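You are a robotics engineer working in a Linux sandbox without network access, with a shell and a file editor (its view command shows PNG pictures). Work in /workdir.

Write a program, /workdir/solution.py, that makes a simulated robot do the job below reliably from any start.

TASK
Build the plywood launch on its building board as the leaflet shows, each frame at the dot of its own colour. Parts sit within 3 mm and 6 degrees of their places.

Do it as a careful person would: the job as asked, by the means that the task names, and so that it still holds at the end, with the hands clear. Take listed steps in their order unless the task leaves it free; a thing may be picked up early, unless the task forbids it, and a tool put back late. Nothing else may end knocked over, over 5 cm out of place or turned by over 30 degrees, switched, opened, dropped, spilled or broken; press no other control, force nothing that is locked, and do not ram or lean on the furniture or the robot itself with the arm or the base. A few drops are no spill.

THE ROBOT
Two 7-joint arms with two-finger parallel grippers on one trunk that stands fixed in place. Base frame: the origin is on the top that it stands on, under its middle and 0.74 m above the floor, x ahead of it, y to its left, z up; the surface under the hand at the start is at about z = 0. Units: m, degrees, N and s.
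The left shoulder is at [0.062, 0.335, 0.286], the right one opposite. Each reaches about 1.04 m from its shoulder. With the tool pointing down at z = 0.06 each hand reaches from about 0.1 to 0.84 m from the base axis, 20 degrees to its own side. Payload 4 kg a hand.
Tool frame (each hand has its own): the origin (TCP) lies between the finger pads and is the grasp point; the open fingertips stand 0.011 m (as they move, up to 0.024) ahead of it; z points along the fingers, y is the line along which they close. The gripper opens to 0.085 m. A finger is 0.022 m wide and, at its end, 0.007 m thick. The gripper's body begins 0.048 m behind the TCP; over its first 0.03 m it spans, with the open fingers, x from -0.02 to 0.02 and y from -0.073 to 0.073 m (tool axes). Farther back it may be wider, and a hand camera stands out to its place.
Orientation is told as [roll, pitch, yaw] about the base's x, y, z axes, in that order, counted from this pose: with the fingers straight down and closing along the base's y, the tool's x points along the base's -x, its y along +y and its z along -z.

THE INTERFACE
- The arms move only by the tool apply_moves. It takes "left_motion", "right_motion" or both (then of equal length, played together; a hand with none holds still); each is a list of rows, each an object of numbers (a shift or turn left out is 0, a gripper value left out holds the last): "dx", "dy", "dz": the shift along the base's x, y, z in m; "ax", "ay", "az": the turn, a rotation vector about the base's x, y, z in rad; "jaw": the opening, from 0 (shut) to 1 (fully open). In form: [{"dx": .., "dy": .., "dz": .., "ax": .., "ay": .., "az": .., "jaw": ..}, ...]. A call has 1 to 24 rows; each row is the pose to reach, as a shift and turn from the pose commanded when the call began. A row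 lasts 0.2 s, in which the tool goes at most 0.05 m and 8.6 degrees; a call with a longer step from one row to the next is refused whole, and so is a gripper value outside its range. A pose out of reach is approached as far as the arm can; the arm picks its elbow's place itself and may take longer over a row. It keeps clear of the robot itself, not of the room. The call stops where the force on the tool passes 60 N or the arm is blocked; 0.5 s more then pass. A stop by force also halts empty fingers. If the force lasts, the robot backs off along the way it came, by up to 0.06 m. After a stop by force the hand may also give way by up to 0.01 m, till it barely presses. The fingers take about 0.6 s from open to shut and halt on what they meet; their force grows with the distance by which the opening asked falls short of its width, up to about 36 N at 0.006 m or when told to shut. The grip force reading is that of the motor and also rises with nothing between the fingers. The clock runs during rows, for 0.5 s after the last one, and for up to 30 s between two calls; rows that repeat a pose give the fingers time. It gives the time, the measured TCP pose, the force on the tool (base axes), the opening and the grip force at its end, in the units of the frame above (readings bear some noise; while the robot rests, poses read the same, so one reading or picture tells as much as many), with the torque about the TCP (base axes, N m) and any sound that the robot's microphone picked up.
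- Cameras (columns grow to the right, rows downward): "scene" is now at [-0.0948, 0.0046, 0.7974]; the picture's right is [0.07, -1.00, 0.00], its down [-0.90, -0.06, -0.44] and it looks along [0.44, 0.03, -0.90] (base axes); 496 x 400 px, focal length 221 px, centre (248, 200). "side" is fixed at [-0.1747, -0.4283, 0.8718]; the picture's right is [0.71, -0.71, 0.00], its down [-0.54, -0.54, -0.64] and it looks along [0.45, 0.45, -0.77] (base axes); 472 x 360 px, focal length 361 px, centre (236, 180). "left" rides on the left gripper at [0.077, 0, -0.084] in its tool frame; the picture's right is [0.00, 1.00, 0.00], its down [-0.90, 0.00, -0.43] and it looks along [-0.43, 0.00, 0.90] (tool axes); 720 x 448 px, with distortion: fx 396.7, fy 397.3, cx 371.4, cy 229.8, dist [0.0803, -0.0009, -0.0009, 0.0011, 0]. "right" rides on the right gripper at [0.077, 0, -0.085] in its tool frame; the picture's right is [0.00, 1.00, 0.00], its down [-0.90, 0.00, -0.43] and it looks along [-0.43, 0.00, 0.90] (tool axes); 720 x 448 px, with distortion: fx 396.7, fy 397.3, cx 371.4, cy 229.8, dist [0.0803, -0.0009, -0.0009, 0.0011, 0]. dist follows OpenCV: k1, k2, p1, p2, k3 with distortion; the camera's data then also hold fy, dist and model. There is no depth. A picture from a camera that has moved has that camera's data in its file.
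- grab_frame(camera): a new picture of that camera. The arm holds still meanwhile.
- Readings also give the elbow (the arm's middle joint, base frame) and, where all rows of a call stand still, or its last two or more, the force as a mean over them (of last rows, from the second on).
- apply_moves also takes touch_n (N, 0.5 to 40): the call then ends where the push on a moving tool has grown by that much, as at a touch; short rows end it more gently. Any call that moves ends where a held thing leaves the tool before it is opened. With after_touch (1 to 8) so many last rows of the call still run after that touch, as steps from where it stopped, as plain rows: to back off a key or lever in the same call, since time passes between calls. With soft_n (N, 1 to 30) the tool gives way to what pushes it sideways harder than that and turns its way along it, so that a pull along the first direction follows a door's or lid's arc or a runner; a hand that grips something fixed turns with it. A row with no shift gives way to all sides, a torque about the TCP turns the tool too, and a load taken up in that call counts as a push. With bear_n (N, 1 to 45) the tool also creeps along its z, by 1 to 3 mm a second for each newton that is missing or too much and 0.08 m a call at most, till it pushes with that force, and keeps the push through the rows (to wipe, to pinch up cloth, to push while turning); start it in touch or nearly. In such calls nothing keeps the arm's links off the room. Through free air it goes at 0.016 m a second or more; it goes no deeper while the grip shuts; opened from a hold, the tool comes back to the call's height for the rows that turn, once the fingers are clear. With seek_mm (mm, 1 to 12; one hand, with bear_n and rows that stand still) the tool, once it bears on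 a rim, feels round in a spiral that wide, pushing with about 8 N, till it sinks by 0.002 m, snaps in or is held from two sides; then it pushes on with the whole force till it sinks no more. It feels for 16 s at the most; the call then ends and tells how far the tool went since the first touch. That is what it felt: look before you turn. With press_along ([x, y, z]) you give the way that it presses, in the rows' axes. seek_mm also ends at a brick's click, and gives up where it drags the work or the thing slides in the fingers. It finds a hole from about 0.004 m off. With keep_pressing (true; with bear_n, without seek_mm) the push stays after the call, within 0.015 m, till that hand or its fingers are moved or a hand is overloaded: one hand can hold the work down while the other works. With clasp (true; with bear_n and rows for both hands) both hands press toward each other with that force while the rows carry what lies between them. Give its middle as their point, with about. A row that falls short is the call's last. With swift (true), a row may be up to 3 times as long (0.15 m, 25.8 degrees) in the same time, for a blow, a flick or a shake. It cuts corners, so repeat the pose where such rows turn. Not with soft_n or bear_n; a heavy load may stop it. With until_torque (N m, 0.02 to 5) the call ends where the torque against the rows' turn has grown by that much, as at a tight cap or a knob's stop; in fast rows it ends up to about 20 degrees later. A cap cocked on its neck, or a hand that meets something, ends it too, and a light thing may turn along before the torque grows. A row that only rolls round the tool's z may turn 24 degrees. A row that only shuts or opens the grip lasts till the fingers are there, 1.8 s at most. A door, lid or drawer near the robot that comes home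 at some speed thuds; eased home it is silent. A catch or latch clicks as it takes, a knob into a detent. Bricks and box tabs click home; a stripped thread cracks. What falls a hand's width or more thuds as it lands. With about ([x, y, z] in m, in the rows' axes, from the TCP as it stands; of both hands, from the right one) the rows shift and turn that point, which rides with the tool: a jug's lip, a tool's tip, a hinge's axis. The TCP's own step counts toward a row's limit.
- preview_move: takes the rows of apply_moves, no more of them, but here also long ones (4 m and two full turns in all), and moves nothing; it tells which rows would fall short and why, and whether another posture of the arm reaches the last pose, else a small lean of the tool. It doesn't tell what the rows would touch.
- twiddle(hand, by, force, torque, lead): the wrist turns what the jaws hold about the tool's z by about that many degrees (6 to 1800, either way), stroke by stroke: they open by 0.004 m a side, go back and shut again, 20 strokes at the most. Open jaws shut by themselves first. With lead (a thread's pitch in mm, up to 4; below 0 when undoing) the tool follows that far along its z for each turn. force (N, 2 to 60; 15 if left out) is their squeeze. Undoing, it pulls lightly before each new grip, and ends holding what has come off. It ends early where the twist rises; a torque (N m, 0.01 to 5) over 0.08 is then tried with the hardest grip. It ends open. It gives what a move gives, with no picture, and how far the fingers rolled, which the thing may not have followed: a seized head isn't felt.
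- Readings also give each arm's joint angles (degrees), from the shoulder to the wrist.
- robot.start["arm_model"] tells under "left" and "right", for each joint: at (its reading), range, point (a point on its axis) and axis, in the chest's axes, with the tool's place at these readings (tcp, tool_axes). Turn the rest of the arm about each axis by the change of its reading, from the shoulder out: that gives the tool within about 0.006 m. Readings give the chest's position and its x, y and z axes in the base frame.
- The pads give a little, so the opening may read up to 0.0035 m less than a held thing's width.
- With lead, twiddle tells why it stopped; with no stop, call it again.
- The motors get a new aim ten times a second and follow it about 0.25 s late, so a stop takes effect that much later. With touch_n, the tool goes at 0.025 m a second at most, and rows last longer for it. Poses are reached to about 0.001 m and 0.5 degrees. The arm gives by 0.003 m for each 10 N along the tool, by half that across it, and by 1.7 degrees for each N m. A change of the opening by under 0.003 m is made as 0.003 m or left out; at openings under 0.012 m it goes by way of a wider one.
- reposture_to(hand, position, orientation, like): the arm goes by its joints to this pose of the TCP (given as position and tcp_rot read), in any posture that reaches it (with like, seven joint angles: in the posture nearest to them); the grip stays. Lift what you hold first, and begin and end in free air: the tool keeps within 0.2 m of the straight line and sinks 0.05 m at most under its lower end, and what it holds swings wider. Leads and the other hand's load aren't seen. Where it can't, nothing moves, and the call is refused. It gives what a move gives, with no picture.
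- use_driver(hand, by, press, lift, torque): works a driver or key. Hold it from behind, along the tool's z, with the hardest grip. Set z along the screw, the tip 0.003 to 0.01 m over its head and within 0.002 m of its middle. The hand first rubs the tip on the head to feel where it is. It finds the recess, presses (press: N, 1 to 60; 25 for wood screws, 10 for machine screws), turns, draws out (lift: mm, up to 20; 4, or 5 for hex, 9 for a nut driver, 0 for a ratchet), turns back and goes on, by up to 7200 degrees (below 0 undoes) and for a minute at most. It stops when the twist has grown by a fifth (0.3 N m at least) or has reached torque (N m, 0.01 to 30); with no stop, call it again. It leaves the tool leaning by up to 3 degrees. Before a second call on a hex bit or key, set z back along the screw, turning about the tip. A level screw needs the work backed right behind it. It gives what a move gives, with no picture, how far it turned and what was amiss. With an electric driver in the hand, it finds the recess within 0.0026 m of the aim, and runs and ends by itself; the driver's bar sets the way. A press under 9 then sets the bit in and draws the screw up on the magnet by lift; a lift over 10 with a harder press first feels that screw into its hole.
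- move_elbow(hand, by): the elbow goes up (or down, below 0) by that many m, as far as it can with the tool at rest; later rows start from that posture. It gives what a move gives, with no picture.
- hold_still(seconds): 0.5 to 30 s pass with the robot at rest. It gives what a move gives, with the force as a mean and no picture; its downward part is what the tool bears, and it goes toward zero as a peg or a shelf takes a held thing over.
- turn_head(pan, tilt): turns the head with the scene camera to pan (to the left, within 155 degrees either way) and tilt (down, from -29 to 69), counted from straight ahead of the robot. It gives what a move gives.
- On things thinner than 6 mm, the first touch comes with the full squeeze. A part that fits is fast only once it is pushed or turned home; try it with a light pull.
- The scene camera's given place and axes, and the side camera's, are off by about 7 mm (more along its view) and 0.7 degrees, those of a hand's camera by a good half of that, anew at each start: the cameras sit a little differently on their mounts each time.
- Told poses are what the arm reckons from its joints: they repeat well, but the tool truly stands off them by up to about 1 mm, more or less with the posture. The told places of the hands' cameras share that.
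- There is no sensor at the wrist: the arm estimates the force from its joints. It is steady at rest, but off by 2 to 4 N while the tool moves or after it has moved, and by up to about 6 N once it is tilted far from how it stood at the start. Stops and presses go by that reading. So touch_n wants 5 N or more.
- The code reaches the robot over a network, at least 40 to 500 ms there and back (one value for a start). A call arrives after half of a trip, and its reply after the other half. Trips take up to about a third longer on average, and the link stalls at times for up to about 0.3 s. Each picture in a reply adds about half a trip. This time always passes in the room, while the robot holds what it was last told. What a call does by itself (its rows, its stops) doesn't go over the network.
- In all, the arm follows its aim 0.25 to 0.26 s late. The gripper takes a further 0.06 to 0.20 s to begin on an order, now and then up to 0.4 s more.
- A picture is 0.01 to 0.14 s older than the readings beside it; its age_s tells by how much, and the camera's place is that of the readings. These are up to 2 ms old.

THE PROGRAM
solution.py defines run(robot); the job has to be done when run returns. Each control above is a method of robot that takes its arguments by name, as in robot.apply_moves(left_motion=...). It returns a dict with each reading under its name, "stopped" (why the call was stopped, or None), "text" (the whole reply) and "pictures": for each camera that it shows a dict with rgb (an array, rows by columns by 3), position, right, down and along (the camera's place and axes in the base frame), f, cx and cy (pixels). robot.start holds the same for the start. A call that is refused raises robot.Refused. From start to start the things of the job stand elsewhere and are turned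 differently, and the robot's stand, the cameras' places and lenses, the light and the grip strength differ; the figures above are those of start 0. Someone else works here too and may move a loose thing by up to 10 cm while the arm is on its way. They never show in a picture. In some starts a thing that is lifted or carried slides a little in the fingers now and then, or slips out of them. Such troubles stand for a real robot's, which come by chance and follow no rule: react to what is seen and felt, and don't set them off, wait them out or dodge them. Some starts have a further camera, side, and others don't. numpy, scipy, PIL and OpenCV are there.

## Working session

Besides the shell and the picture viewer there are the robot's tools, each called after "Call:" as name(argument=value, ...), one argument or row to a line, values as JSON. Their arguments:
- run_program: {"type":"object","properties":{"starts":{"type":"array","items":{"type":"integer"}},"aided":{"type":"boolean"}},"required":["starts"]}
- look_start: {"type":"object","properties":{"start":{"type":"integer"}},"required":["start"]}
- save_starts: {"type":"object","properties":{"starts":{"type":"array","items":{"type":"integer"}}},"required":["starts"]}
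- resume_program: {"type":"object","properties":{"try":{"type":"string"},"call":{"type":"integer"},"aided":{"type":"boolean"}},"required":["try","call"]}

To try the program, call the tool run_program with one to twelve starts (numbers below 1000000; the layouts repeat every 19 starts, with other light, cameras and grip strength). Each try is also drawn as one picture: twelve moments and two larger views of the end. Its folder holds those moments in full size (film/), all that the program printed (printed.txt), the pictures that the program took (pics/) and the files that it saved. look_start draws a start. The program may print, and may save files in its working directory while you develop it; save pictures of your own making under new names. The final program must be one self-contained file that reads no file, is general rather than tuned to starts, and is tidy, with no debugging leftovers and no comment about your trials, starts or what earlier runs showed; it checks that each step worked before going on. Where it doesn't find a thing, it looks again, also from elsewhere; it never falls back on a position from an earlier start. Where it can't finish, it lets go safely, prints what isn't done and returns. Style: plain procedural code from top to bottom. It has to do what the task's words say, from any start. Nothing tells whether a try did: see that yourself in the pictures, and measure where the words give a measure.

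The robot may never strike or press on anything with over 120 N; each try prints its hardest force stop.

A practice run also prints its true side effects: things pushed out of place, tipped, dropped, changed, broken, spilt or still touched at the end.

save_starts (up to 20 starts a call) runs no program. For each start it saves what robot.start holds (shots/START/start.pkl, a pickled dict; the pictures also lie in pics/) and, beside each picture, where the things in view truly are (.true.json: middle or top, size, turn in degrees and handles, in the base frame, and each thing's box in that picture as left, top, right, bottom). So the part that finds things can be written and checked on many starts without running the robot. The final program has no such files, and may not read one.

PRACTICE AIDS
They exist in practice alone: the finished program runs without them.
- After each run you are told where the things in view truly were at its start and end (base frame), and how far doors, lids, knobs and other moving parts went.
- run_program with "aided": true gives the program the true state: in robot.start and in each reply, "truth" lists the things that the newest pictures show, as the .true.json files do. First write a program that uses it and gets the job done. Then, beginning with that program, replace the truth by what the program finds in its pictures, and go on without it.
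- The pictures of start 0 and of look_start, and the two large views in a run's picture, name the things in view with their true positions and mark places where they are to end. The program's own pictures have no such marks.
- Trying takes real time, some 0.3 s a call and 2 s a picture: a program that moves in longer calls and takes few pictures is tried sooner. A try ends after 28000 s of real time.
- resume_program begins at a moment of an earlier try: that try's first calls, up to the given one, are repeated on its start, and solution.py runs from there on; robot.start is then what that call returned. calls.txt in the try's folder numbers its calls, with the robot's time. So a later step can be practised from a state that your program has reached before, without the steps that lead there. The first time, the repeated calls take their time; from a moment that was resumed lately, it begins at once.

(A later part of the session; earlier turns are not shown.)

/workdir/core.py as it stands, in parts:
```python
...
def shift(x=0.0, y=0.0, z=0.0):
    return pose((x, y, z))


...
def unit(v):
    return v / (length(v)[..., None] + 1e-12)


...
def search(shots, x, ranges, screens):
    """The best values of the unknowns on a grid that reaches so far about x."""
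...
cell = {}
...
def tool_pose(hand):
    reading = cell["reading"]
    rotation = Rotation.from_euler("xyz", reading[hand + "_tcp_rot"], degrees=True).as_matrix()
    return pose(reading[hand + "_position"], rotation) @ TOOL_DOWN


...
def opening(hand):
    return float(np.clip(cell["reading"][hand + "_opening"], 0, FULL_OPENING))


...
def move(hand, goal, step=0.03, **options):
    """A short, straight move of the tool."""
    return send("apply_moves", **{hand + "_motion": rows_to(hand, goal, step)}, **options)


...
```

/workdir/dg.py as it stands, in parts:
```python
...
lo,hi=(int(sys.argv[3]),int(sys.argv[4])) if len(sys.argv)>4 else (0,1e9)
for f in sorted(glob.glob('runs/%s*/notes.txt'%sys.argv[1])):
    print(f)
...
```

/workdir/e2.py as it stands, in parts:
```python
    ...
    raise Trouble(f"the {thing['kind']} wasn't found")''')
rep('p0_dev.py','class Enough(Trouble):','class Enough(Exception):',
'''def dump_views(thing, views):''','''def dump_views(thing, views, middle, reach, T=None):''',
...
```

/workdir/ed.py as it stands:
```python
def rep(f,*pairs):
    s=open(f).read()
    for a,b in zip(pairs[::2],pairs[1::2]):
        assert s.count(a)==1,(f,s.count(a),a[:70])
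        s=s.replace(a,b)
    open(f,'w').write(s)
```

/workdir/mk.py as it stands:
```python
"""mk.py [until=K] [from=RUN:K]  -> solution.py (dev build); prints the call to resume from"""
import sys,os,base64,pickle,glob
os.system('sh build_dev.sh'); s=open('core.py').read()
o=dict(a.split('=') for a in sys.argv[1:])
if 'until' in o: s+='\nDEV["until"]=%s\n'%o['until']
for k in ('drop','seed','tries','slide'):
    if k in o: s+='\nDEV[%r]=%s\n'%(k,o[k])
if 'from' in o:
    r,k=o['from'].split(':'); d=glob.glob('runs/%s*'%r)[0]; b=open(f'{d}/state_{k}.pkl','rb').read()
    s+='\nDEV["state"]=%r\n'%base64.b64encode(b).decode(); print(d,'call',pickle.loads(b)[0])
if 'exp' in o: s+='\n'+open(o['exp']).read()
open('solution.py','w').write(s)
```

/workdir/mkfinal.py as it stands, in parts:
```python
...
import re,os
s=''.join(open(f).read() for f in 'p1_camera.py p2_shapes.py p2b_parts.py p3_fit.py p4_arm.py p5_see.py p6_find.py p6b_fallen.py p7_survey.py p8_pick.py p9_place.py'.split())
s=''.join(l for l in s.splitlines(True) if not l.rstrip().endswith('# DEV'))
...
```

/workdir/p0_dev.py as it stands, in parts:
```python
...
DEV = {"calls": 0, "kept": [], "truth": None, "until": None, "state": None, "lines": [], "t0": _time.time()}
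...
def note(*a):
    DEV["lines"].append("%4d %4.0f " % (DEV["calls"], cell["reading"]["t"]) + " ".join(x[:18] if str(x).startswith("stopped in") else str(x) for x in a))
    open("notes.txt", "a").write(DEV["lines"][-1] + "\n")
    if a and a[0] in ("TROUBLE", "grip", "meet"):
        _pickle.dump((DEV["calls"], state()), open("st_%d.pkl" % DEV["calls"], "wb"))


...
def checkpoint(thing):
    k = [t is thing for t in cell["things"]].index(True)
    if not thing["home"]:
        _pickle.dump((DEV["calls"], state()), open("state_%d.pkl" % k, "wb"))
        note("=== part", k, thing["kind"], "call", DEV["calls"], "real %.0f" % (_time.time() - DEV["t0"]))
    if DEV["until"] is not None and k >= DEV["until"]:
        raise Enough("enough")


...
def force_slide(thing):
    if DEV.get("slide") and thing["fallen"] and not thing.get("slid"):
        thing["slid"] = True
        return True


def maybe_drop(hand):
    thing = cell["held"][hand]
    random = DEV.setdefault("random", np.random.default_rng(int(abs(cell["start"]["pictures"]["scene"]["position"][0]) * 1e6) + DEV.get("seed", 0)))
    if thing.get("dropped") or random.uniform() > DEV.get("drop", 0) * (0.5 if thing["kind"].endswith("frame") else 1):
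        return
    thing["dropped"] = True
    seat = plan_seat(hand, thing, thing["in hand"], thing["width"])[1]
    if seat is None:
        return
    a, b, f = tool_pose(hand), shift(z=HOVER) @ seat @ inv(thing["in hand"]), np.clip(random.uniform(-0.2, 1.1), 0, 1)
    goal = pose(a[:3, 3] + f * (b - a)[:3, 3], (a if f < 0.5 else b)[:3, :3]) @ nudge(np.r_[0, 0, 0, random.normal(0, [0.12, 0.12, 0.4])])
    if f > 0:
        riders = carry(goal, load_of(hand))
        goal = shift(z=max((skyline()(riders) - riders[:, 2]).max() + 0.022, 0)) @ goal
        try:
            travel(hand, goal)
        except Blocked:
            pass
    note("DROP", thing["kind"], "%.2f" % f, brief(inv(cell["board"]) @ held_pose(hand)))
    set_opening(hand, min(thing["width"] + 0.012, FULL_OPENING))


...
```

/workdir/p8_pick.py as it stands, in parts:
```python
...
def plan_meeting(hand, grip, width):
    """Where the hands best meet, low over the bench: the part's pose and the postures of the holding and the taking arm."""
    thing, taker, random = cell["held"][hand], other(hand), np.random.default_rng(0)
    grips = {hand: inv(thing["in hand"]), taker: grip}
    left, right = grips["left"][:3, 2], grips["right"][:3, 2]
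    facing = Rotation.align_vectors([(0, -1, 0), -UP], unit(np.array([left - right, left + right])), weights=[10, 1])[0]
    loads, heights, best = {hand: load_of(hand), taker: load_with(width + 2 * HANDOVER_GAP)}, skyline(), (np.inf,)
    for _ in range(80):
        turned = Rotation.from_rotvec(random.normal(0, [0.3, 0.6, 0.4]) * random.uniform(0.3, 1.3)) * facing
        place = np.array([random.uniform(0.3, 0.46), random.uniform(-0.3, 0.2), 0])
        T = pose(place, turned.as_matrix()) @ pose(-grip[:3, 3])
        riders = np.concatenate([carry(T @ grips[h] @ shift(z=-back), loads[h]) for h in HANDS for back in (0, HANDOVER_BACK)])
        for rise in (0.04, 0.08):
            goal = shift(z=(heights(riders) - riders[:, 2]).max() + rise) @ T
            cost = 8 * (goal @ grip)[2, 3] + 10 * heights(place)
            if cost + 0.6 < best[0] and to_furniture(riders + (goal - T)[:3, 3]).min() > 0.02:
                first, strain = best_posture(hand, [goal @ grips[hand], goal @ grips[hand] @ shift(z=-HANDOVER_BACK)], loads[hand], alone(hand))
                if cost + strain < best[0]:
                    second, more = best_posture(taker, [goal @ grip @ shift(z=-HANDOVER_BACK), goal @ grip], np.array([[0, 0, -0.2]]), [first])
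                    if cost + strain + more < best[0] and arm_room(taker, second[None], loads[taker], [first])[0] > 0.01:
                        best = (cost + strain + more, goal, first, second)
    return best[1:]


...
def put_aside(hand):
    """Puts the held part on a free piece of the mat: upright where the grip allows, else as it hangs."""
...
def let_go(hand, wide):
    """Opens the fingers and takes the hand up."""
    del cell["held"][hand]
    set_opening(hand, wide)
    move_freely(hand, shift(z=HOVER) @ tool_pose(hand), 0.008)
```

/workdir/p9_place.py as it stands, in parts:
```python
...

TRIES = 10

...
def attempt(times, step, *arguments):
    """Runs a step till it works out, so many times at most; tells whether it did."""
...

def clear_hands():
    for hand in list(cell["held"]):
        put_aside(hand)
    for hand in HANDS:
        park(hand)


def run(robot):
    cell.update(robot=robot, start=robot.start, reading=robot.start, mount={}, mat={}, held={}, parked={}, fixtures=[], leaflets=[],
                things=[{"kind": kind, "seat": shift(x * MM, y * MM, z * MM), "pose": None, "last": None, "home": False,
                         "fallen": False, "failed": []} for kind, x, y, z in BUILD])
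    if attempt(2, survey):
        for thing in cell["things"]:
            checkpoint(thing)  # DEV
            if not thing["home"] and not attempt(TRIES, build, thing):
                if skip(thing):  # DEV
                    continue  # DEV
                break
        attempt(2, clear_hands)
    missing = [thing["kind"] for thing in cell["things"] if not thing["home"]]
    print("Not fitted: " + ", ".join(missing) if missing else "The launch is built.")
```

View /workdir/view/a.png

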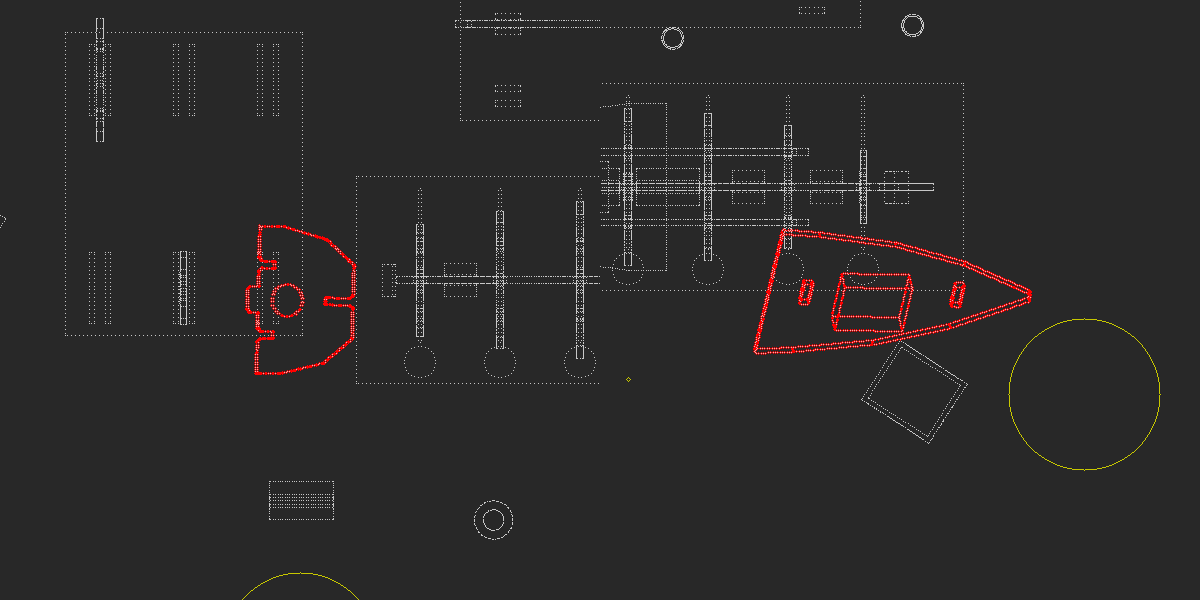

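```bash
cd /workdir && python3 - <<'E'
from ed import rep
rep('p8_pick.py','unit(np.array([left - right, left + right]))','unit(np.array([left - right, left + right + 0.01 * grip[:3, 0]]))')
rep('p9_place.py','''def clear_hands():
    for hand in list(cell["held"]):
        put_aside(hand)
''','''def clear_hands():
    """Puts down what is still held, if need be right where it is, and takes the hands away."""
    for hand in list(cell["held"]):
        if not attempt(1, put_aside, hand) and hand in cell["held"]:
            move(hand, shift(z=-0.4) @ tool_pose(hand), 0.005, touch_n=5)
            let_go(hand, opening(hand) + 0.01)
''','TRIES = 10','TRIES = 12','attempt(2, clear_hands)','attempt(3, clear_hands)')
rep('p0_dev.py','''    if DEV.get("slide") and thing["fallen"] and not thing.get("slid"):
        thing["slid"] = True
        return True
''','''    if DEV.get("slide") and thing["fallen"] and not thing.get("slid"):
        thing["slid"] = True
        if DEV.setdefault("random", np.random.default_rng(0)).uniform() < DEV["slide"]:
            note("FORCED push")
            return True
''','''    if thing.get("dropped") or random.uniform() > DEV.get("drop", 0) * (0.5 if thing["kind"].endswith("frame") else 1):
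        return
    thing["dropped"] = True
''','''    if thing.get("dropped", 0) >= DEV.get("again", 1) or not any(k in thing["kind"] for k in DEV.get("kinds", [""])):
        return
    thing["dropped"] = thing.get("dropped", 0) + 1
    if random.uniform() > DEV.get("drop", 0):
        return
''')
rep('mk.py',"for k in ('drop','seed','tries','slide'):","if 'kinds' in o: s+='\\nDEV[\"kinds\"]=%r\\n'%o['kinds'].split(',')\nfor k in ('drop','seed','tries','slide','again'):")
E
cat > sm.py <<'E'
"""sm.py RUN: one line for each part that had trouble"""
import sys,re,glob
for f in sorted(glob.glob('runs/%s*/notes.txt'%sys.argv[1])):
    print(f.split('/')[1]); parts=[]
    for l in open(f):
        if not l[:4].strip().isdigit(): continue
        c,t=l[:4].strip(),l[10:].strip()
        if t.startswith('=== part'): parts.append([c+' '+' '.join(t.split()[2:]).split(' call')[0]+':']); continue
        if not parts: parts.append(['survey:'])
        p=parts[-1]; nums=lambda s:','.join('%d'%round(float(x)) for x in re.findall(r'-?\d+\.\d+',s))
        if t.startswith('DROP'): p.append('D')
        elif t.startswith('LOST'): p.append('' if p[-1]=='D' else 'SLIP@'+c)
        elif t.startswith('closer'): p.append('[%s %s]'%(re.search(r'(True|False) (\S+)',t)[2],nums(t.split('[')[1].split(']')[0])))
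        elif t.startswith('fallen') and float(t.split('[')[0].split()[-1])<.45: p.append('unseen')
        elif t.startswith('grip'): p.append('g%s/%d'%(t.split(' w ')[1].split()[0].replace('.0',''),round(float(t.split('cost ')[1].split()[0]))))
        elif t.startswith('meet'): p.append('H%d'%round(float(t.split()[1])))
        elif t.startswith('aside'): p.append('A')
        elif t.startswith('FORCED'): p.append('f')
        elif t.startswith('shove'): p.append('P(%s)'%','.join(t.split('[')[-1].replace('.','').replace(']','').split()[:2]))
        elif t.startswith('slid') and 'stopped' in t: p.append('stuck')
        elif t.startswith('SKIP'): p.append('SKIP')
        elif t.startswith('gap') and float(t.split()[1])>3: p.append(t.replace(' ',''))
        elif t.startswith('done'): p.append('ok')
        elif t.startswith('TROUBLE') and not re.search('slipped|pushed along|another grip',t): p.append('!%s %s!'%(c,re.sub(r'\bthe ','',t[8:])[:48]))
    for p in parts:
        s=' '.join(x for x in p if x)
        if re.search(r'\bD\b|!|SLIP|gap',s) : print('  ',s)
    print('   last:',parts[-1][0],parts[-1][-1])
E
python3 sm.py 019_start60; python3 mk.py drop=1 slide=0.3 tries=8
```

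```text
019_start60
   25 0 keel: g4/0 A g4/0 A g4/0 D [0.84 142,102,5,-48,0,-17] P(-22,12) !105 keel lay badly and was slid along! [0.84 117,106,6,-55,0,-17] g36/19 P(-6,8) !139 keel lay badly and was slid along! [0.84 110,109,5,-53,0,-16] g36/20 H0 ok
   287 3 yellow frame: g4/0 D [0.85 -11,107,2,-2,74,-90] g62/19 P(-14,38) !340 yellow frame lay badly and was slid along! [0.84 -12,110,3,2,-75,90] g62/19 H2 ok
   last: 426 4 green frame: 426 4 green frame:
```

Call:
run_program(
  starts=[76,77,78,79,81,82],
  aided=true,
)

```text
start 76: the program ran to its end; ended at 5564 s after 1953 calls; force stops 0; side effects: none; picture: runs/021_start76/film.png
truly, at the start (base frame, m): plywood keel middle [0.445, 0.067, 0.035], turned -90.0 degrees; red dot frame middle [0.235, 0.405, 0.039], turned -90.0 degrees; orange dot frame middle [0.365, 0.3, 0.035], turned -90.0 degrees; yellow dot frame middle [0.365, 0.353, 0.039], turned -90.0 degrees; green dot frame middle [0.235, 0.3, 0.039], turned -90.0 degrees; blue dot frame middle [0.365, 0.405, 0.035], turned -90.0 degrees; purple dot frame middle [0.235, 0.353, 0.039], turned -90.0 degrees; ballast saddle middle [0.458, 0.326, 0.011], turned 12.0 degrees; ballast saddle middle [0.454, 0.45, 0.011], turned 139.0 degrees; deck stringer middle [0.477, 0.142, 0.008], turned -93.0 degrees; deck stringer middle [0.4, 0.07, 0.015], turned -90.0 degrees; aft deck middle [0.286, -0.241, 0.016], turned -97.0 degrees; fore deck middle [0.546, -0.222, 0.009], turned -135.0 degrees; wheelhouse middle [0.167, -0.155, 0.022], turned -9.0 degrees; wheelhouse roof middle [0.053, -0.226, 0.012], turned -177.0 degrees; ship funnel middle [0.089, 0.246, 0.021], turned 64.0 degrees
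truly, at the end (base frame, m): plywood keel middle [0.24, 0.067, 0.043], turned -90.0 degrees; red dot frame middle [0.24, 0.205, 0.046], turned -86.0 degrees; orange dot frame middle [0.24, 0.155, 0.043], turned 89.0 degrees; yellow dot frame middle [0.24, 0.105, 0.047], turned 91.0 degrees; green dot frame middle [0.24, 0.055, 0.046], turned 90.0 degrees; blue dot frame middle [0.24, 0.005, 0.043], turned -90.0 degrees; purple dot frame middle [0.24, -0.042, 0.046], turned 90.0 degrees; ballast saddle middle [0.24, 0.08, 0.045], turned 90.0 degrees; ballast saddle middle [0.24, 0.13, 0.045], turned 90.0 degrees; deck stringer middle [0.262, 0.104, 0.066], turned -90.0 degrees; deck stringer middle [0.218, 0.105, 0.066], turned 90.0 degrees; aft deck middle [0.24, 0.15, 0.09], turned -90.0 degrees; fore deck middle [0.241, -0.005, 0.083], turned -90.0 degrees; wheelhouse middle [0.241, 0.014, 0.1], turned -90.0 degrees; wheelhouse roof middle [0.236, -0.03, 0.106], turned -88.0 degrees; ship funnel middle [0.24, 0.139, 0.113], turned 52.0 degrees
the keel slipped out of the fingers
the red frame slipped out of the fingers
the red frame lay badly and was pushed along
the orange frame slipped out of the fingers
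the orange frame lay badly and was pushed along
the yellow frame slipped out of the fingers
the green frame slipped out of the fingers
the blue frame slipped out of the fingers
the purple frame slipped out of the fingers
the saddle slipped out of the fingers
the saddle slipped out of the fingers
the stringer slipped out of the fingers
the fingers missed the stringer
the stringer lay badly and was pushed along
the stringer lay badly and was pushed along
the fingers missed the stringer
the aft deck slipped out of the fingers
the aft deck lay badly and was pushed along
the fore deck isn't where it was
the fore deck slipped out of the fingers
the fore deck lay badly and was pushed along
the funnel slipped out of the fingers
the wheelhouse slipped out of the fingers
solution.py:1845: UserWarning: Gimbal lock detected. Setting third angle to zero since it is not possible to uniquely determine all angles.
  choice = plan_grip(thing, to_seat)
the roof slipped out of the fingers
the roof lay badly and was pushed along
the roof wasn't found
the roof wasn't found
the roof wasn't found
the roof wasn't found
the roof wasn't found
the roof wasn't found
Not fitted: roof, bollard, bollard, mast
t 5563.7 calls 1953 real 4110

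start 77: the program ran to its end; ended at 11 s after 3 calls; force stops 0; side effects: none; picture: runs/021_start77/film.png
truly, at the start (base frame, m): plywood keel middle [0.495, 0.117, 0.035], turned -90.0 degrees; red dot frame middle [0.285, 0.455, 0.039], turned -90.0 degrees; orange dot frame middle [0.415, 0.35, 0.035], turned -90.0 degrees; yellow dot frame middle [0.415, 0.403, 0.039], turned -90.0 degrees; green dot frame middle [0.285, 0.35, 0.039], turned -90.0 degrees; blue dot frame middle [0.415, 0.455, 0.035], turned -90.0 degrees; purple dot frame middle [0.285, 0.403, 0.039], turned -90.0 degrees; ballast saddle middle [0.181, 0.248, 0.011], turned 81.0 degrees; ballast saddle middle [0.537, 0.155, 0.011], turned 6.0 degrees; deck stringer middle [0.272, 0.015, 0.015], turned 167.0 degrees; deck stringer middle [0.258, 0.168, 0.015], turned -167.0 degrees; aft deck middle [0.428, -0.137, 0.016], turned -112.0 degrees; fore deck middle [0.633, -0.14, 0.009], turned 22.0 degrees; wheelhouse middle [0.245, -0.106, 0.022], turned 59.0 degrees; wheelhouse roof middle [0.154, -0.205, 0.012], turned -140.0 degrees; ship funnel middle [0.492, 0.406, 0.021], turned 90.0 degrees
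truly, at the end (base frame, m): plywood keel middle [0.495, 0.117, 0.035], turned -90.0 degrees; red dot frame middle [0.285, 0.455, 0.039], turned -90.0 degrees; orange dot frame middle [0.415, 0.35, 0.035], turned -90.0 degrees; yellow dot frame middle [0.415, 0.403, 0.039], turned -90.0 degrees; green dot frame middle [0.285, 0.35, 0.039], turned -90.0 degrees; blue dot frame middle [0.415, 0.455, 0.035], turned -90.0 degrees; purple dot frame middle [0.285, 0.403, 0.039], turned -90.0 degrees; ballast saddle middle [0.181, 0.248, 0.011], turned 81.0 degrees; ballast saddle middle [0.537, 0.155, 0.011], turned 6.0 degrees; deck stringer middle [0.272, 0.015, 0.015], turned 167.0 degrees; deck stringer middle [0.258, 0.168, 0.015], turned -167.0 degrees; aft deck middle [0.428, -0.137, 0.016], turned -112.0 degrees; fore deck middle [0.633, -0.14, 0.009], turned 22.0 degrees; wheelhouse middle [0.245, -0.106, 0.022], turned 59.0 degrees; wheelhouse roof middle [0.154, -0.205, 0.012], turned -140.0 degrees; ship funnel middle [0.492, 0.406, 0.021], turned 90.0 degrees
the left arm has no posture for the place
the left arm has no posture for the place
Not fitted: keel, red frame, orange frame, yellow frame, green frame, blue frame, purple frame, saddle, saddle, stringer, stringer, aft deck, fore deck, funnel, wheelhouse, roof, bollard, bollard, mast
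t 11.2 calls 3 real 4

start 78: the program ran to its end; ended at 6070 s after 2253 calls; force stops 1, the hardest at 60 N; side effects: none; picture: runs/021_start78/film.png
truly, at the start (base frame, m): plywood keel middle [0.495, 0.017, 0.035], turned -90.0 degrees; red dot frame middle [0.285, 0.355, 0.039], turned -90.0 degrees; orange dot frame middle [0.415, 0.25, 0.035], turned -90.0 degrees; yellow dot frame middle [0.415, 0.303, 0.039], turned -90.0 degrees; green dot frame middle [0.285, 0.25, 0.039], turned -90.0 degrees; blue dot frame middle [0.415, 0.355, 0.035], turned -90.0 degrees; purple dot frame middle [0.285, 0.303, 0.039], turned -90.0 degrees; ballast saddle middle [0.104, 0.17, 0.011], turned 98.0 degrees; ballast saddle middle [0.507, 0.218, 0.011], turned -151.0 degrees; deck stringer middle [0.261, 0.067, 0.015], turned 23.0 degrees; deck stringer middle [0.594, -0.167, 0.008], turned -7.0 degrees; aft deck middle [0.395, -0.256, 0.016], turned -85.0 degrees; fore deck middle [0.653, -0.284, 0.009], turned 7.0 degrees; wheelhouse middle [0.17, -0.04, 0.022], turned -164.0 degrees; wheelhouse roof middle [0.163, -0.261, 0.012], turned 62.0 degrees; ship funnel middle [0.374, 0.438, 0.021], turned -44.0 degrees
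truly, at the end (base frame, m): plywood keel middle [0.29, 0.018, 0.043], turned -90.0 degrees; red dot frame middle [0.29, 0.156, 0.046], turned -90.0 degrees; orange dot frame middle [0.29, 0.105, 0.043], turned -90.0 degrees; yellow dot frame middle [0.29, 0.055, 0.047], turned 90.0 degrees; green dot frame middle [0.29, 0.005, 0.046], turned -91.0 degrees; blue dot frame middle [0.29, -0.045, 0.043], turned -90.0 degrees; purple dot frame middle [0.29, -0.092, 0.046], turned -90.0 degrees; ballast saddle middle [0.29, 0.081, 0.045], turned -90.0 degrees; ballast saddle middle [0.29, 0.029, 0.045], turned -90.0 degrees; deck stringer middle [0.268, 0.055, 0.066], turned -90.0 degrees; deck stringer middle [0.312, 0.055, 0.066], turned -90.0 degrees; aft deck middle [0.29, 0.101, 0.09], turned -89.0 degrees; fore deck middle [0.291, -0.054, 0.083], turned -90.0 degrees; wheelhouse middle [0.292, -0.036, 0.1], turned -90.0 degrees; wheelhouse roof middle [0.292, -0.036, 0.127], turned 89.0 degrees; ship funnel middle [0.29, 0.09, 0.113], turned -159.0 degrees
the keel slipped out of the fingers
the red frame slipped out of the fingers
the left arm has no way that the robot takes
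the orange frame isn't where it was
the orange frame slipped out of the fingers
the orange frame slipped out of the fingers
the left arm has no way that the robot takes
solution.py:2178: UserWarning: Gimbal lock detected. Setting third angle to zero since it is not possible to uniquely determine all angles.
  put_aside(hand)
the yellow frame slipped out of the fingers
the yellow frame lay badly and was pushed along
the fingers missed the yellow frame
the green frame isn't where it was
the green frame slipped out of the fingers
the blue frame slipped out of the fingers
the blue frame lay badly and was pushed along
the purple frame slipped out of the fingers
solution.py:1845: UserWarning: Gimbal lock detected. Setting third angle to zero since it is not possible to uniquely determine all angles.
  choice = plan_grip(thing, to_seat)
the saddle slipped out of the fingers
the saddle isn't where it was
the saddle slipped out of the fingers
the saddle lay badly and was pushed along
the fingers missed the stringer
the stringer slipped out of the fingers
the aft deck slipped out of the fingers
the aft deck lay badly and was pushed along
the fore deck slipped out of the fingers
the fore deck lay badly and was pushed along
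the funnel slipped out of the fingers
the left arm has no way that the robot takes
the wheelhouse slipped out of the fingers
the roof slipped out of the fingers
the bollard slipped out of the fingers
the bollard lay badly and was pushed along
the bollard slipped out of the fingers
the bollard needs another grip
the mast slipped out of the fingers
the left hand has no room to rise
the left hand has no room to rise
the left hand has no room to rise
the left hand has no room to rise
the left hand has no room to rise
the left hand has no room to rise
the left hand has no room to rise
the left hand has no room to rise
the left hand has no room to rise
the left hand has no room to rise
Not fitted: mast
t 6069.7 calls 2253 real 3856

start 79: the program ran to its end; ended at 8073 s after 3210 calls; force stops 0; side effects: none; picture: runs/021_start79/film.png
truly, at the start (base frame, m): plywood keel middle [0.495, -0.083, 0.035], turned -90.0 degrees; red dot frame middle [0.285, 0.255, 0.039], turned -90.0 degrees; orange dot frame middle [0.415, 0.15, 0.035], turned -90.0 degrees; yellow dot frame middle [0.415, 0.203, 0.039], turned -90.0 degrees; green dot frame middle [0.285, 0.15, 0.039], turned -90.0 degrees; blue dot frame middle [0.415, 0.255, 0.035], turned -90.0 degrees; purple dot frame middle [0.285, 0.203, 0.039], turned -90.0 degrees; ballast saddle middle [0.157, 0.234, 0.011], turned 47.0 degrees; ballast saddle middle [0.468, 0.31, 0.011], turned 95.0 degrees; deck stringer middle [0.322, -0.183, 0.015], turned 2.0 degrees; deck stringer middle [0.288, -0.074, 0.015], turned -135.0 degrees; aft deck middle [0.399, -0.338, 0.016], turned -84.0 degrees; fore deck middle [0.589, -0.356, 0.009], turned 21.0 degrees; wheelhouse middle [0.097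, -0.186, 0.022], turned -25.0 degrees; wheelhouse roof middle [0.209, -0.371, 0.012], turned 3.0 degrees; ship funnel middle [0.392, -0.234, 0.021], turned -94.0 degrees
truly, at the end (base frame, m): plywood keel middle [0.29, -0.082, 0.043], turned -90.0 degrees; red dot frame middle [0.29, 0.056, 0.047], turned 89.0 degrees; orange dot frame middle [0.29, 0.006, 0.043], turned -90.0 degrees; yellow dot frame middle [0.29, -0.045, 0.047], turned 90.0 degrees; green dot frame middle [0.29, -0.095, 0.047], turned 91.0 degrees; blue dot frame middle [0.29, -0.144, 0.043], turned -83.0 degrees; purple dot frame middle [0.324, -0.12, 0.076], turned 130.0 degrees; ballast saddle middle [0.29, -0.069, 0.045], turned 91.0 degrees; deck stringer middle [0.183, -0.036, 0.008], turned 102.0 degrees; deck stringer middle [0.167, 0.003, 0.002], turned 90.0 degrees; aft deck middle [0.29, 0.002, 0.09], turned -90.0 degrees; fore deck middle [0.441, -0.363, 0.009], turned 0.0 degrees; wheelhouse middle [0.097, -0.186, 0.022], turned -25.0 degrees; wheelhouse roof middle [0.209, -0.371, 0.012], turned 3.0 degrees; ship funnel middle [0.395, -0.243, 0.021], turned -85.0 degrees; deck bollard middle [0.298, -0.371, 0.009], turned -82.0 degrees
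the keel slipped out of the fingers
the red frame slipped out of the fingers
the right arm has no way that the robot takes
solution.py:1845: UserWarning: Gimbal lock detected. Setting third angle to zero since it is not possible to uniquely determine all angles.
  choice = plan_grip(thing, to_seat)
the orange frame slipped out of the fingers
the orange frame lay badly and was pushed along
the orange frame lay badly and was pushed along
the orange frame slipped out of the fingers
the yellow frame slipped out of the fingers
the green frame isn't where it was
the green frame slipped out of the fingers
the blue frame slipped out of the fingers
the fingers missed the blue frame
the purple frame slipped out of the fingers
the purple frame wasn't found
the purple frame wasn't found
the purple frame wasn't found
the purple frame wasn't found
the purple frame wasn't found
the purple frame wasn't found
the purple frame wasn't found
the saddle slipped out of the fingers
the saddle slipped out of the fingers
the stringer slipped out of the fingers
the stringer lay badly and was pushed along
the stringer lay badly and was pushed along
the fingers met something on the way to the stringer
the fingers met something on the way to the stringer
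the stringer lay badly and was pushed along
the fingers met something on the way to the stringer
the fingers missed the stringer
the stringer isn't where it was
the left arm has no way that the robot takes
the stringer didn't go home
the stringer didn't go home
the stringer didn't go home
the stringer didn't go home
the stringer didn't go home
the fingers met something on the way to the stringer
the aft deck isn't where it was
the aft deck slipped out of the fingers
the fore deck slipped out of the fingers
the fore deck didn't go home
the fore deck didn't go home
the fore deck didn't go home
the fore deck didn't go home
the fore deck didn't go home
the fore deck didn't go home
the fore deck didn't go home
Not fitted: purple frame, stringer, stringer, fore deck, funnel, wheelhouse, roof, bollard, bollard, mast
t 8073.3 calls 3210 real 4839

start 81: the program ran to its end; ended at 10669 s after 3556 calls; force stops 3, the hardest at 62 N; side effects: none; picture: runs/021_start81/film.png
truly, at the start (base frame, m): plywood keel middle [0.495, -0.083, 0.035], turned -90.0 degrees; red dot frame middle [0.285, 0.255, 0.039], turned -90.0 degrees; orange dot frame middle [0.415, 0.15, 0.035], turned -90.0 degrees; yellow dot frame middle [0.415, 0.203, 0.039], turned -90.0 degrees; green dot frame middle [0.285, 0.15, 0.039], turned -90.0 degrees; blue dot frame middle [0.415, 0.255, 0.035], turned -90.0 degrees; purple dot frame middle [0.285, 0.203, 0.039], turned -90.0 degrees; ballast saddle middle [0.151, -0.083, 0.011], turned -27.0 degrees; ballast saddle middle [0.47, 0.316, 0.011], turned 9.0 degrees; deck stringer middle [0.405, -0.08, 0.015], turned -90.0 degrees; deck stringer middle [0.533, -0.077, 0.008], turned 86.0 degrees; aft deck middle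 [0.405, -0.354, 0.016], turned -90.0 degrees; fore deck middle [0.592, -0.413, 0.009], turned -126.0 degrees; wheelhouse middle [0.304, -0.314, 0.022], turned -149.0 degrees; wheelhouse roof middle [0.241, -0.423, 0.012], turned 63.0 degrees; ship funnel middle [0.154, 0.253, 0.021], turned 47.0 degrees
truly, at the end (base frame, m): plywood keel middle [0.29, -0.083, 0.043], turned -90.0 degrees; red dot frame middle [0.29, 0.055, 0.047], turned -89.0 degrees; orange dot frame middle [0.29, 0.005, 0.043], turned -90.0 degrees; yellow dot frame middle [0.29, -0.045, 0.047], turned -88.0 degrees; green dot frame middle [0.29, -0.095, 0.046], turned -91.0 degrees; blue dot frame middle [0.29, -0.145, 0.043], turned -90.0 degrees; purple dot frame middle [0.29, -0.192, 0.046], turned -91.0 degrees; ballast saddle middle [0.29, -0.069, 0.045], turned -90.0 degrees; ballast saddle middle [0.29, -0.021, 0.045], turned -90.0 degrees; deck stringer middle [0.312, -0.045, 0.066], turned -90.0 degrees; deck stringer middle [0.413, -0.063, 0.006], turned 77.0 degrees; aft deck middle [0.312, 0.002, 0.095], turned -95.0 degrees; fore deck middle [0.29, -0.155, 0.083], turned -91.0 degrees; wheelhouse middle [0.29, -0.137, 0.1], turned -91.0 degrees; wheelhouse roof middle [0.29, -0.136, 0.127], turned 89.0 degrees; ship funnel middle [0.411, 0.377, 0.011], turned 0.0 degrees
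e = plan_grip(thing, to_seat)
the saddle slipped out of the fingers
the saddle lay badly and was pushed along
the stringer slipped out of the fingers
the stringer lay badly and was pushed along
the right hand has no room to rise
the right hand has no room to rise
the right hand has no room to rise
the right hand has no room to rise
the right hand has no room to rise
the right hand has no room to rise
the stringer slipped out of the fingers
the stringer lay badly and was pushed along
the aft deck slipped out of the fingers
the fingers missed the aft deck
the aft deck slipped out of the fingers
the aft deck lay badly and was pushed along
the fore deck slipped out of the fingers
the funnel slipped out of the fingers
the funnel slipped out of the fingers
the left arm has no way that the robot takes
solution.py:2178: UserWarning: Gimbal lock detected. Setting third angle to zero since it is not possible to uniquely determine all angles.
  put_aside(hand)
the left arm has no way that the robot takes
the left arm has no way that the robot takes
the left arm has no way that the robot takes
the left arm has no way that the robot takes
the left arm has no way that the robot takes
the wheelhouse slipped out of the fingers
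the roof slipped out of the fingers
the roof lay badly and was pushed along
the bollard slipped out of the fingers
the bollard lay badly and was pushed along
the bollard didn't go home
the bollard didn't go home
the bollard needs another grip
the bollard didn't go home
the left hand didn't get there (stopped in row 1 (left hand): the force on the tool passed its limit at 62 N (the readings are from after the stop); the commanded pose is now the measured one)
the left hand didn't get there (it fell short)
the bollard isn't where it was
the bollard slipped out of the fingers
the bollard lay badly and was pushed along
the bollard needs another grip
the bollard doesn't seem to sit in its place
the bollard needs another grip
the bollard needs another grip
the bollard needs another grip
the mast slipped out of the fingers
the mast doesn't seem to sit in its place
the right hand has no room to rise
the right hand has no room to rise
the right hand has no room to rise
the right hand has no room to rise
the right hand has no room to rise
the right hand has no room to rise
the right hand has no room to rise
the right hand has no room to rise
the right hand has no room to rise
Not fitted: stringer, funnel, bollard, bollard, mast
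t 10668.4 calls 3556 real 6173

start 82: the program ran to its end; ended at 1198 s after 283 calls; force stops 0; side effects: none; picture: runs/021_start82/film.png
truly, at the start (base frame, m): plywood keel middle [0.445, 0.067, 0.035], turned -90.0 degrees; red dot frame middle [0.235, 0.405, 0.039], turned -90.0 degrees; orange dot frame middle [0.365, 0.3, 0.035], turned -90.0 degrees; yellow dot frame middle [0.365, 0.353, 0.039], turned -90.0 degrees; green dot frame middle [0.235, 0.3, 0.039], turned -90.0 degrees; blue dot frame middle [0.365, 0.405, 0.035], turned -90.0 degrees; purple dot frame middle [0.235, 0.353, 0.039], turned -90.0 degrees; ballast saddle middle [0.465, 0.475, 0.011], turned -143.0 degrees; ballast saddle middle [0.355, 0.501, 0.011], turned -148.0 degrees; deck stringer middle [0.378, 0.267, 0.01], turned -7.0 degrees; deck stringer middle [0.174, -0.048, 0.014], turned 136.0 degrees; aft deck middle [0.355, -0.205, 0.016], turned -90.0 degrees; fore deck middle [0.499, -0.245, 0.009], turned -104.0 degrees; wheelhouse middle [0.222, -0.198, 0.022], turned 94.0 degrees; wheelhouse roof middle [0.043, -0.201, 0.012], turned 73.0 degrees; ship funnel middle [0.123, 0.128, 0.021], turned 180.0 degrees
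truly, at the end (base frame, m): plywood keel middle [0.341, 0.056, 0.006], turned -89.0 degrees; red dot frame middle [0.235, 0.405, 0.039], turned -90.0 degrees; orange dot frame middle [0.365, 0.3, 0.035], turned -90.0 degrees; yellow dot frame middle [0.365, 0.353, 0.039], turned -90.0 degrees; green dot frame middle [0.235, 0.3, 0.039], turned -90.0 degrees; blue dot frame middle [0.365, 0.405, 0.035], turned -90.0 degrees; purple dot frame middle [0.235, 0.353, 0.039], turned -90.0 degrees; ballast saddle middle [0.465, 0.475, 0.011], turned -143.0 degrees; ballast saddle middle [0.355, 0.501, 0.011], turned -148.0 degrees; deck stringer middle [0.378, 0.267, 0.01], turned -7.0 degrees; deck stringer middle [0.176, 0.536, 0.008], turned 180.0 degrees; aft deck middle [0.355, -0.205, 0.016], turned -90.0 degrees; fore deck middle [0.499, -0.245, 0.009], turned -104.0 degrees; wheelhouse middle [0.222, -0.198, 0.022], turned 94.0 degrees; wheelhouse roof middle [0.043, -0.201, 0.012], turned 73.0 degrees; ship funnel middle [0.123, 0.128, 0.021], turned 180.0 degrees
the keel slipped out of the fingers
the keel lay badly and was pushed along
the keel lay badly and was pushed along
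the keel lay badly and was pushed along
the keel lay badly and was pushed along
the keel lay badly and was pushed along
the keel lay badly and was pushed along
the keel lay badly and was pushed along
Not fitted: keel, red frame, orange frame, yellow frame, green frame, blue frame, purple frame, saddle, saddle, stringer, stringer, aft deck, fore deck, funnel, wheelhouse, roof, bollard, bollard, mast
t 1197.4 calls 283 real 916
```

```bash
cd /workdir; python3 sm.py 021 | sed -E 's/(!\S+ )([^!]*)!( !\S+ \2!)+/\1\2!xN/g' | cut -c1-520
```

```text
021_start76
   26 0 keel: g4/0 D [0.84 137,204,4,0,0,0] g4/0 ok
   111 1 red frame: g4/1 D [0.84 -198,-6,4,0,0,179] g4/1 f P(16,44) stuck [0.78 -199,-5,5,0,-8,-180] g4/2 ok
   210 2 orange frame: g4/1 D [0.9 32,33,24,52,-51,90] g4/13 f P(11,29) [0.9 32,37,23,52,-53,90] g4/14 H0 ok
   334 3 yellow frame: g4/0 D [0.82 57,42,32,51,4,-173] g4/2 ok
   409 4 green frame: g4/1 D [0.83 -64,128,69,-180,0,176] g4/10 H0 ok
   503 5 blue frame: g4/0 D [0.85 -14,199,55,-180,28,-178] g4/12 H0 ok
   594 6 purple frame: g4/4 D [0.79 29,-13,15,50,-90,48] g46/17 H5 ok
   687 7 saddle: g23.8/0 D [0.47 26,50,23,-91,0,173] [0.48 26,50,21,86,0,-7] [0.69 23,32,34,-180,0,172] g23.6/15 H1 ok
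   845 8 saddle: g23.8/1 D [0.73 -120,226,0,0,0,-77] g23.8/1 ok
   921 9 stringer: g4/1 D [0.9 65,-56,52,89,26,-144] g10/12 H1 ok
   1012 10 stringer: g4/2 !1025 fingers missed stringer! [0.88 63,239,0,90,0,177] P(31,-5) [0.87 90,234,2,90,0,178] P(31,-5) [0.87 117,230,2,-90,0,-1] g10/18 !1145 fingers missed stringer! [0.89 117,229,1,-90,0,-1] g10/17 H1 ok
   1236 11 aft deck: g31.8/1 D [0.87 447,47,1,0,0,-8] g31.8/1 f P(11,2) stuck [0.85 451,48,0,0,0,-8] g31.8/1 ok
   1336 12 fore deck: g37.2/1 !1343 fore deck isn't where it was! g37.2/0 D [0.88 317,101,7,-8,4,-8] g37.2/1 f P(96,-56) [0.88 390,34,6,-6,4,-27] g37.2/1 ok
   1456 13 funnel: g24/4 D [0.88 64,0,92,0,0,90]
   1492 14 wheelhouse: g44/0 D [0.83 274,-244,22,-90,0,-88] g50/11 H0 ok
   1588 15 roof: g15.6/3 D [0.79 204,-10,121,0,0,-155] g15.6/0 f P(66,12) unseen unseen unseen !1702 roof wasn't found! unseen unseen !1752 roof wasn't found! unseen unseen !1802 roof wasn't found! unseen unseen !1852 roof wasn't found! unseen unseen !1902 roof wasn't found! unseen unseen !1952 roof wasn't found!
   last: 1588 15 roof: !1952 roof wasn't found!
021_start77
   survey: !2 left arm has no posture for place!xN
   last: survey: !3 left arm has no posture for place!
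021_start78
   26 0 keel: g4/1 A g4/1 D [0.83 146,67,13,-101,0,-2] g36/16 H0 ok
   144 1 red frame: g4/1 D [0.79 -94,210,14,56,-26,21] g4/8 !203 left arm has no way that robot takes! A [0.83 60,-121,25,-79,0,-90] g4/4 ok
   269 2 orange frame: g4/0 !276 orange frame isn't where it was! g4/0 D [0.84 -55,197,28,-174,-68,-151] g62/33 H4 SLIP@350 [0.88 166,140,5,55,90,173] g62/16 H2 !403 left arm has no way that robot takes! A [0.86 -360,-24,2,94,90,94] g62/16 H2 ok
   492 3 yellow frame: g4/0 D [0.8 -136,93,6,-67,-90,142] P(-16,-10) [0.81 -150,85,6,-89,-90,166] g69/18 !577 fingers missed yellow frame! [0.8 -146,97,6,-48,-90,124] g62/18 H2 ok
   656 4 green frame: g4/1 !662 green frame isn't where it was! g4/1 D [0.83 -80,-89,2,43,-90,108] g62/16 H2 ok
   767 5 blue frame: g4/0 D [0.83 160,0,44,-20,-12,2] g4/1 f P(16,44) stuck [0.84 161,0,43,18,9,-178] g4/1 ok
   882 6 purple frame: g4/4 D [0.73 11,-10,28,-82,-9,-138] g4/21 H4 ok
   974 7 saddle: g23.8/2 D [0.68 -15,-188,-1,0,0,8] g23.8/2 ok
   1048 8 saddle: g23.8/1 !1058 saddle isn't where it was! g23.8/2 D [0.63 -81,181,-1,0,0,140] g23.8/0 f P(16,-9) stuck [0.64 -74,179,0,0,0,-34] g23.8/0 ok
   1179 9 stringer: g4/1 !1192 fingers missed stringer! [0.97 -299,153,2,90,0,-135] g10/15 H1 ok
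   1269 10 stringer: g4/3 D [0.76 125,30,68,0,0,10] g4/3 ok
   1350 11 aft deck: g31.8/0 D [0.82 285,76,15,-1,6,-12] g31.8/1 f P(109,20) [0.84 359,97,7,0,6,-4] g31.8/1 ok
   1462 12 fore deck: g37.2/1 D [0.93 335,158,0,0,0,2] g37.2/0 f P(75,-43) [0.89 406,114,0,0,0,-10] g37.2/0 ok
   1571 13 funnel: g24/0 D [0.75 -258,21,11,90,45,-129] g24/12 H0 !1631 left arm has no way that robot takes! A [0.77 -301,91,11,90,58,-134] g24/12 H0 ok
   1712 14 wheelhouse: g44/0 D [0.86 215,-242,25,71,-90,108] g44/11 H0 ok
   1821 15 roof: g15.6/2 D [0.74 420,-130,0,0,0,-38] g15.6/2 ok
   1899 16 bollard: g14/3 D [0.65 8,-26,83,-81,58,115] g11.7/21 f P(0,-67) [0.74 18,-122,6,-54,-82,-7] g11.7/19 H5 ok
   2032 17 bollard: g14/2 D [0.63 -18,134,6,85,-3,90] g16/35 A [0.65 -298,128,6,-84,-36,131] g11.7/19 H6 ok
   2186 18 mast: g8.6/0 D unseen !2253 left hand has no room to rise!xN SKIP !2253 left hand has no room to rise!xN
   last: 2186 18 mast: !2253 left hand has no room to rise!
021_start79
   25 0 keel: g4/1 A g4/1 A g4/0 D [0.84 140,41,14,90,0,38] g36/14 H0 ok
   155 1 red frame: g4/1 D [0.88 -150,83,49,-175,-50,1] g62/25 H3 !219 right arm has no way that robot takes! A [0.89 290,176,2,-139,90,-95] g70/15 H0 ok
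   307 2 orange frame: g4/0 D [0.85 -151,122,46,-180,50,-180] P(0,-87) stuck [0.84 -151,104,46,-180,-49,0] P(0,-47) [0.85 -150,54,35,-180,62,-170] g62/21 H3 SLIP@438 [0.86 108,63,14,-34,90,147] g62/12 H2 ok
   521 3 yellow frame: g4/0 D [0.88 -185,-50,6,-133,-88,-85] g62/17 H2 gap15.7 ok
   642 4 green frame: g4/0 !648 green frame isn't where it was! g4/0 D [0.8 81,-16,41,-75,-28,-172] g4/5 ok
   736 5 blue frame: g4/0 D [0.82 74,97,14,-147,90,137] g62/25 !791 fingers missed blue frame! [0.85 75,100,6,12,-79,91] g77/18 H0 ok
   875 6 purple frame: g4/3 D unseen unseen unseen !949 purple frame wasn't found! unseen unseen !997 purple frame wasn't found! unseen unseen !1045 purple frame wasn't found! unseen unseen !1093 purple frame wasn't found! unseen unseen !1141 purple frame wasn't found! unseen unseen !1189 purple frame wasn't found! unseen unseen !1237 purple frame wasn't found! SKIP
   1237 7 saddle: g23.8/0 D [0.82 -54,37,19,-91,23,178] g39.8/11 H0 ok
   1336 8 saddle: g23.8/2 D [0.79 -60,-90,2,0,8,146] g23.8/2 ok
   1421 9 stringer: g4/1 D [0.98 57,-92,2,-90,0,180] P(86,-15) [0.98 58,-92,2,90,0,0] P(-66,-12) [0.95 38,-134,2,-90,0,-7] g10/15 !1535 fingers met something on way to stringer! [0.97 20,-92,2,-90,0,178] g10/16 !1564 fingers met something on way to stringer! [0.96 20,-92,2,-90,0,178] g10/16 P(19,-3) [0.91 38,-134,2,-90,0,-7] g10/15 !1634 fingers met something on way to stringer! [0.95 38,-134,2,-90,0,-7] g10/15 !1667 fingers missed stringer! SKIP
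   1667 10 stringer: g4/3 !1674 stringer isn't where it was! [0.97 22,-90,2,-90,0,170] g10/15 H1 !1737 left arm has no way that robot takes! A g4/1 gap12.1 gap4.6 gap4.7 gap5.2 !1830 stringer didn't go home! A g4/1 gap11.8 gap12.1 gap4.7 gap4.5 !1924 stringer didn't go home! A g4/1 gap12.7 gap5.0 gap4.2 gap4.8 !2021 stringer didn't go home! A g4/1 gap11.9 gap12.2 gap11.1 gap4.7 !2133 stringer didn't go home! A g4/1 gap12.1 gap11.9 gap12.7 gap15.8 !2230 stringer didn't go home! A [0.88 37,-135,2,-90,0,-12] g10/15 H1
   2291 11 aft deck: A [0.79 52,-131,2,-90,0,0] g31.8/0 !2331 aft deck isn't where it was! g31.8/0 D [0.88 426,68,0,0,0,17] g31.8/0 ok
   2415 12 fore deck: g37.2/0 D [0.93 401,287,0,0,0,116] g37.2/0 gap3.7 gap3.6 gap3.9 gap3.9 !2530 fore deck didn't go home! A [0.91 420,151,0,0,0,90] g37.2/0 gap3.7 gap3.7 gap3.6 gap3.7 !2643 fore deck didn't go home! A [0.9 420,151,0,0,0,90] g37.2/0 gap3.7 gap3.6 gap3.7 gap3.6 !2756 fore deck didn't go home! A [0.91 420,150,0,0,0,90] g37.2/0 gap3.5 gap3.5 gap3.7 gap3.7 !2869 fore deck didn't go home! A [0.9 418,150,0,0,0,90] g37.2/0 gap3.7 gap3.7 gap4.0 gap3.5 !2982 fore deck didn't go home! A [0.9 420,150,0,0,0,
   last: 2415 12 fore deck: A
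021_start81
   25 0 keel: g4/1 D [0.77 133,12,22,-84,4,6] g36/12 f P(-6,18) stuck [0.77 132,20,22,-83,4,10] g36/12 H0 ok
   153 1 red frame: g4/1 D [0.89 -9,-244,0,0,0,5] g70/8 gap15.5 ok
   250 2 orange frame: g4/0 D [0.88 -56,161,11,77,72,56] g62/13 H2 ok
   350 3 yellow frame: g4/0 D [0.85 -94,127,19,171,76,-162] g62/20 f P(41,-24) stuck [0.85 -78,113,7,-160,-86,-2] g62/18 H2 ok
   491 4 green frame: g4/0 D [0.84 -40,-39,22,-180,73,90] g62/17 H2 ok
   591 5 blue frame: g4/0 D [0.89 -181,64,32,78,0,5] g4/7 gap18.1 ok
   683 6 purple frame: g4/3 D [0.87 230,20,14,173,-90,29] g46/19 f P(-27,16) stuck [0.87 230,20,13,171,-90,31] g46/19 H4 ok
   810 7 saddle: g23.8/0 D [0.82 -180,82,16,90,0,75] g39.8/10 H0 ok
   909 8 saddle: g23.8/1 D [0.8 171,-110,22,-180,0,-112] g39.8/10 f P(10,5) stuck [0.8 176,-107,22,180,0,68] g39.8/11 H0 ok
   1050 9 stringer: g4/1 D [0.97 126,77,2,-90,0,-2] P(11,-2) !1100 right hand has no room to rise!xN SKIP
   1100 10 stringer: g4/5 SLIP@1116 [0.96 133,76,2,90,0,179] g10/33 f P(11,-2) [0.95 140,76,1,-90,0,-1] g10/33 H1 ok
   1239 11 aft deck: g31.8/0 D [0.86 92,2,84,177,-6,27] g76.8/19 !1296 fingers missed aft deck! [0.36 117,-49,56,-92,8,-164] [0.85 108,-28,81,-171,-2,16] g76.8/13 SLIP@1369 [0.85 115,-98,7,8,0,2] g31.8/1 P(-31,-5) [0.81 91,-107,6,8,-1,8] g31.8/2 ok
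   1468 12 fore deck: g37.2/1 D [0.91 409,236,0,0,0,-66] g37.2/0 ok
   1543 13 funnel: g24/2 D [0.88 -14,-26,54,180,0,144] g24/15 SLIP@1596 [0.85 -57,-58,10,90,84,-83] g24/12 H0 !1648 left arm has no way that robot takes! A [0.84 -272,121,11,90,-6,-90] g24/12 H0 !1697 left arm has no way that robot takes! A [0.85 -301,120,11,90,71,-90] g24/11 H0 !1743 left arm has no way that robot takes! A [0.82 -300,120,11,-90,19,90] g24/11 H0 !1789 left arm has no way that robot takes! A [0.82 -300,120,11,90,71,-90] g24/11 H0 !1837 left arm has no way that robot takes! A [0.84 -301,121,11,90,71,
   1883 14 wheelhouse: A [0.84 -301,120,11,-90,19,90] g44/1 D [0.8 450,151,25,59,-90,47] g44/10 H0 ok
   2009 15 roof: g15.6/2 D [0.77 232,-96,3,-3,4,-131] g15.6/1 f P(11,2) [0.76 234,-98,3,-4,4,-131] g15.6/1 ok
   2132 16 bollard: g14/1 D [0.63 102,-90,6,-64,-79,104] g11.7/23 f P(86,-15) stuck [0.71 129,-110,6,-83,-45,134] g11.7/19 H5 gap6.5 gap9.9 gap10.1 gap10.9 !2323 bollard didn't go home! A [0.79 61,-121,1,0,0,-158] g14/1 gap12.6 gap14.4 gap14.0 gap14.8 !2455 bollard didn't go home! A [0.82 60,-120,1,0,0,56] g14/9 A [0.82 -60,-149,1,0,0,63] g14/5 gap9.1 gap10.3 gap10.6 gap11.2 !2650 bollard didn't go home! A [0.82 62,-119,1,0,0,49] g14/2 gap17.4 gap18.5 !2770 left hand didn't get there (stopped in row 1 (le! A [0.84 
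   2833 17 bollard: A [0.8 60,-121,1,0,0,-30] g14/8 !2877 bollard isn't where it was! g14/9 D [0.78 77,48,78,1,10,92] g14/9 f P(38,104) unseen [0.79 77,48,78,-9,2,8] g14/9 A [0.83 360,123,0,0,0,-72] g14/8 gap20.2 gap9.8 ok !3128 bollard doesn't seem to sit in its place! [0.79 23,29,82,0,9,84] g14/9 A [0.82 -31,-120,1,0,0,21] g14/9 A [0.84 360,120,1,0,0,-80] g14/9 SKIP
   3254 18 mast: A [0.83 450,150,1,0,0,-124] g8.6/0 D [0.44 18,141,8,-93,85,-106] [0.42 1,145,8,90,9,77] [0.7 89,137,14,103,-42,-10] g5.8/12 H0 ok !3465 mast doesn't seem to sit in its place! [0.46 20,62,65,-92,-33,-89] [0.41 81,126,9,-94,-72,80] !3556 right hand has no room to rise!xN SKIP !3556 right hand has no room to rise!xN
   last: 3254 18 mast: !3556 right hand has no room to rise!
021_start82
   26 0 keel: g4/1 A g4/1 D [0.84 134,65,3,-84,0,0] P(-30,36) stuck [0.85 134,71,3,-84,0,0] P(19,-3) [0.89 138,70,3,-84,0,0] P(11,-2) [0.88 138,70,3,-84,0,0] P(11,-2) [0.89 139,69,4,-84,0,1] P(-11,-2) [0.88 136,69,4,-84,0,1] P(-11,-2) [0.87 134,69,4,-84,0,2] P(19,3)
   last: 26 0 keel: P(19,3)
```

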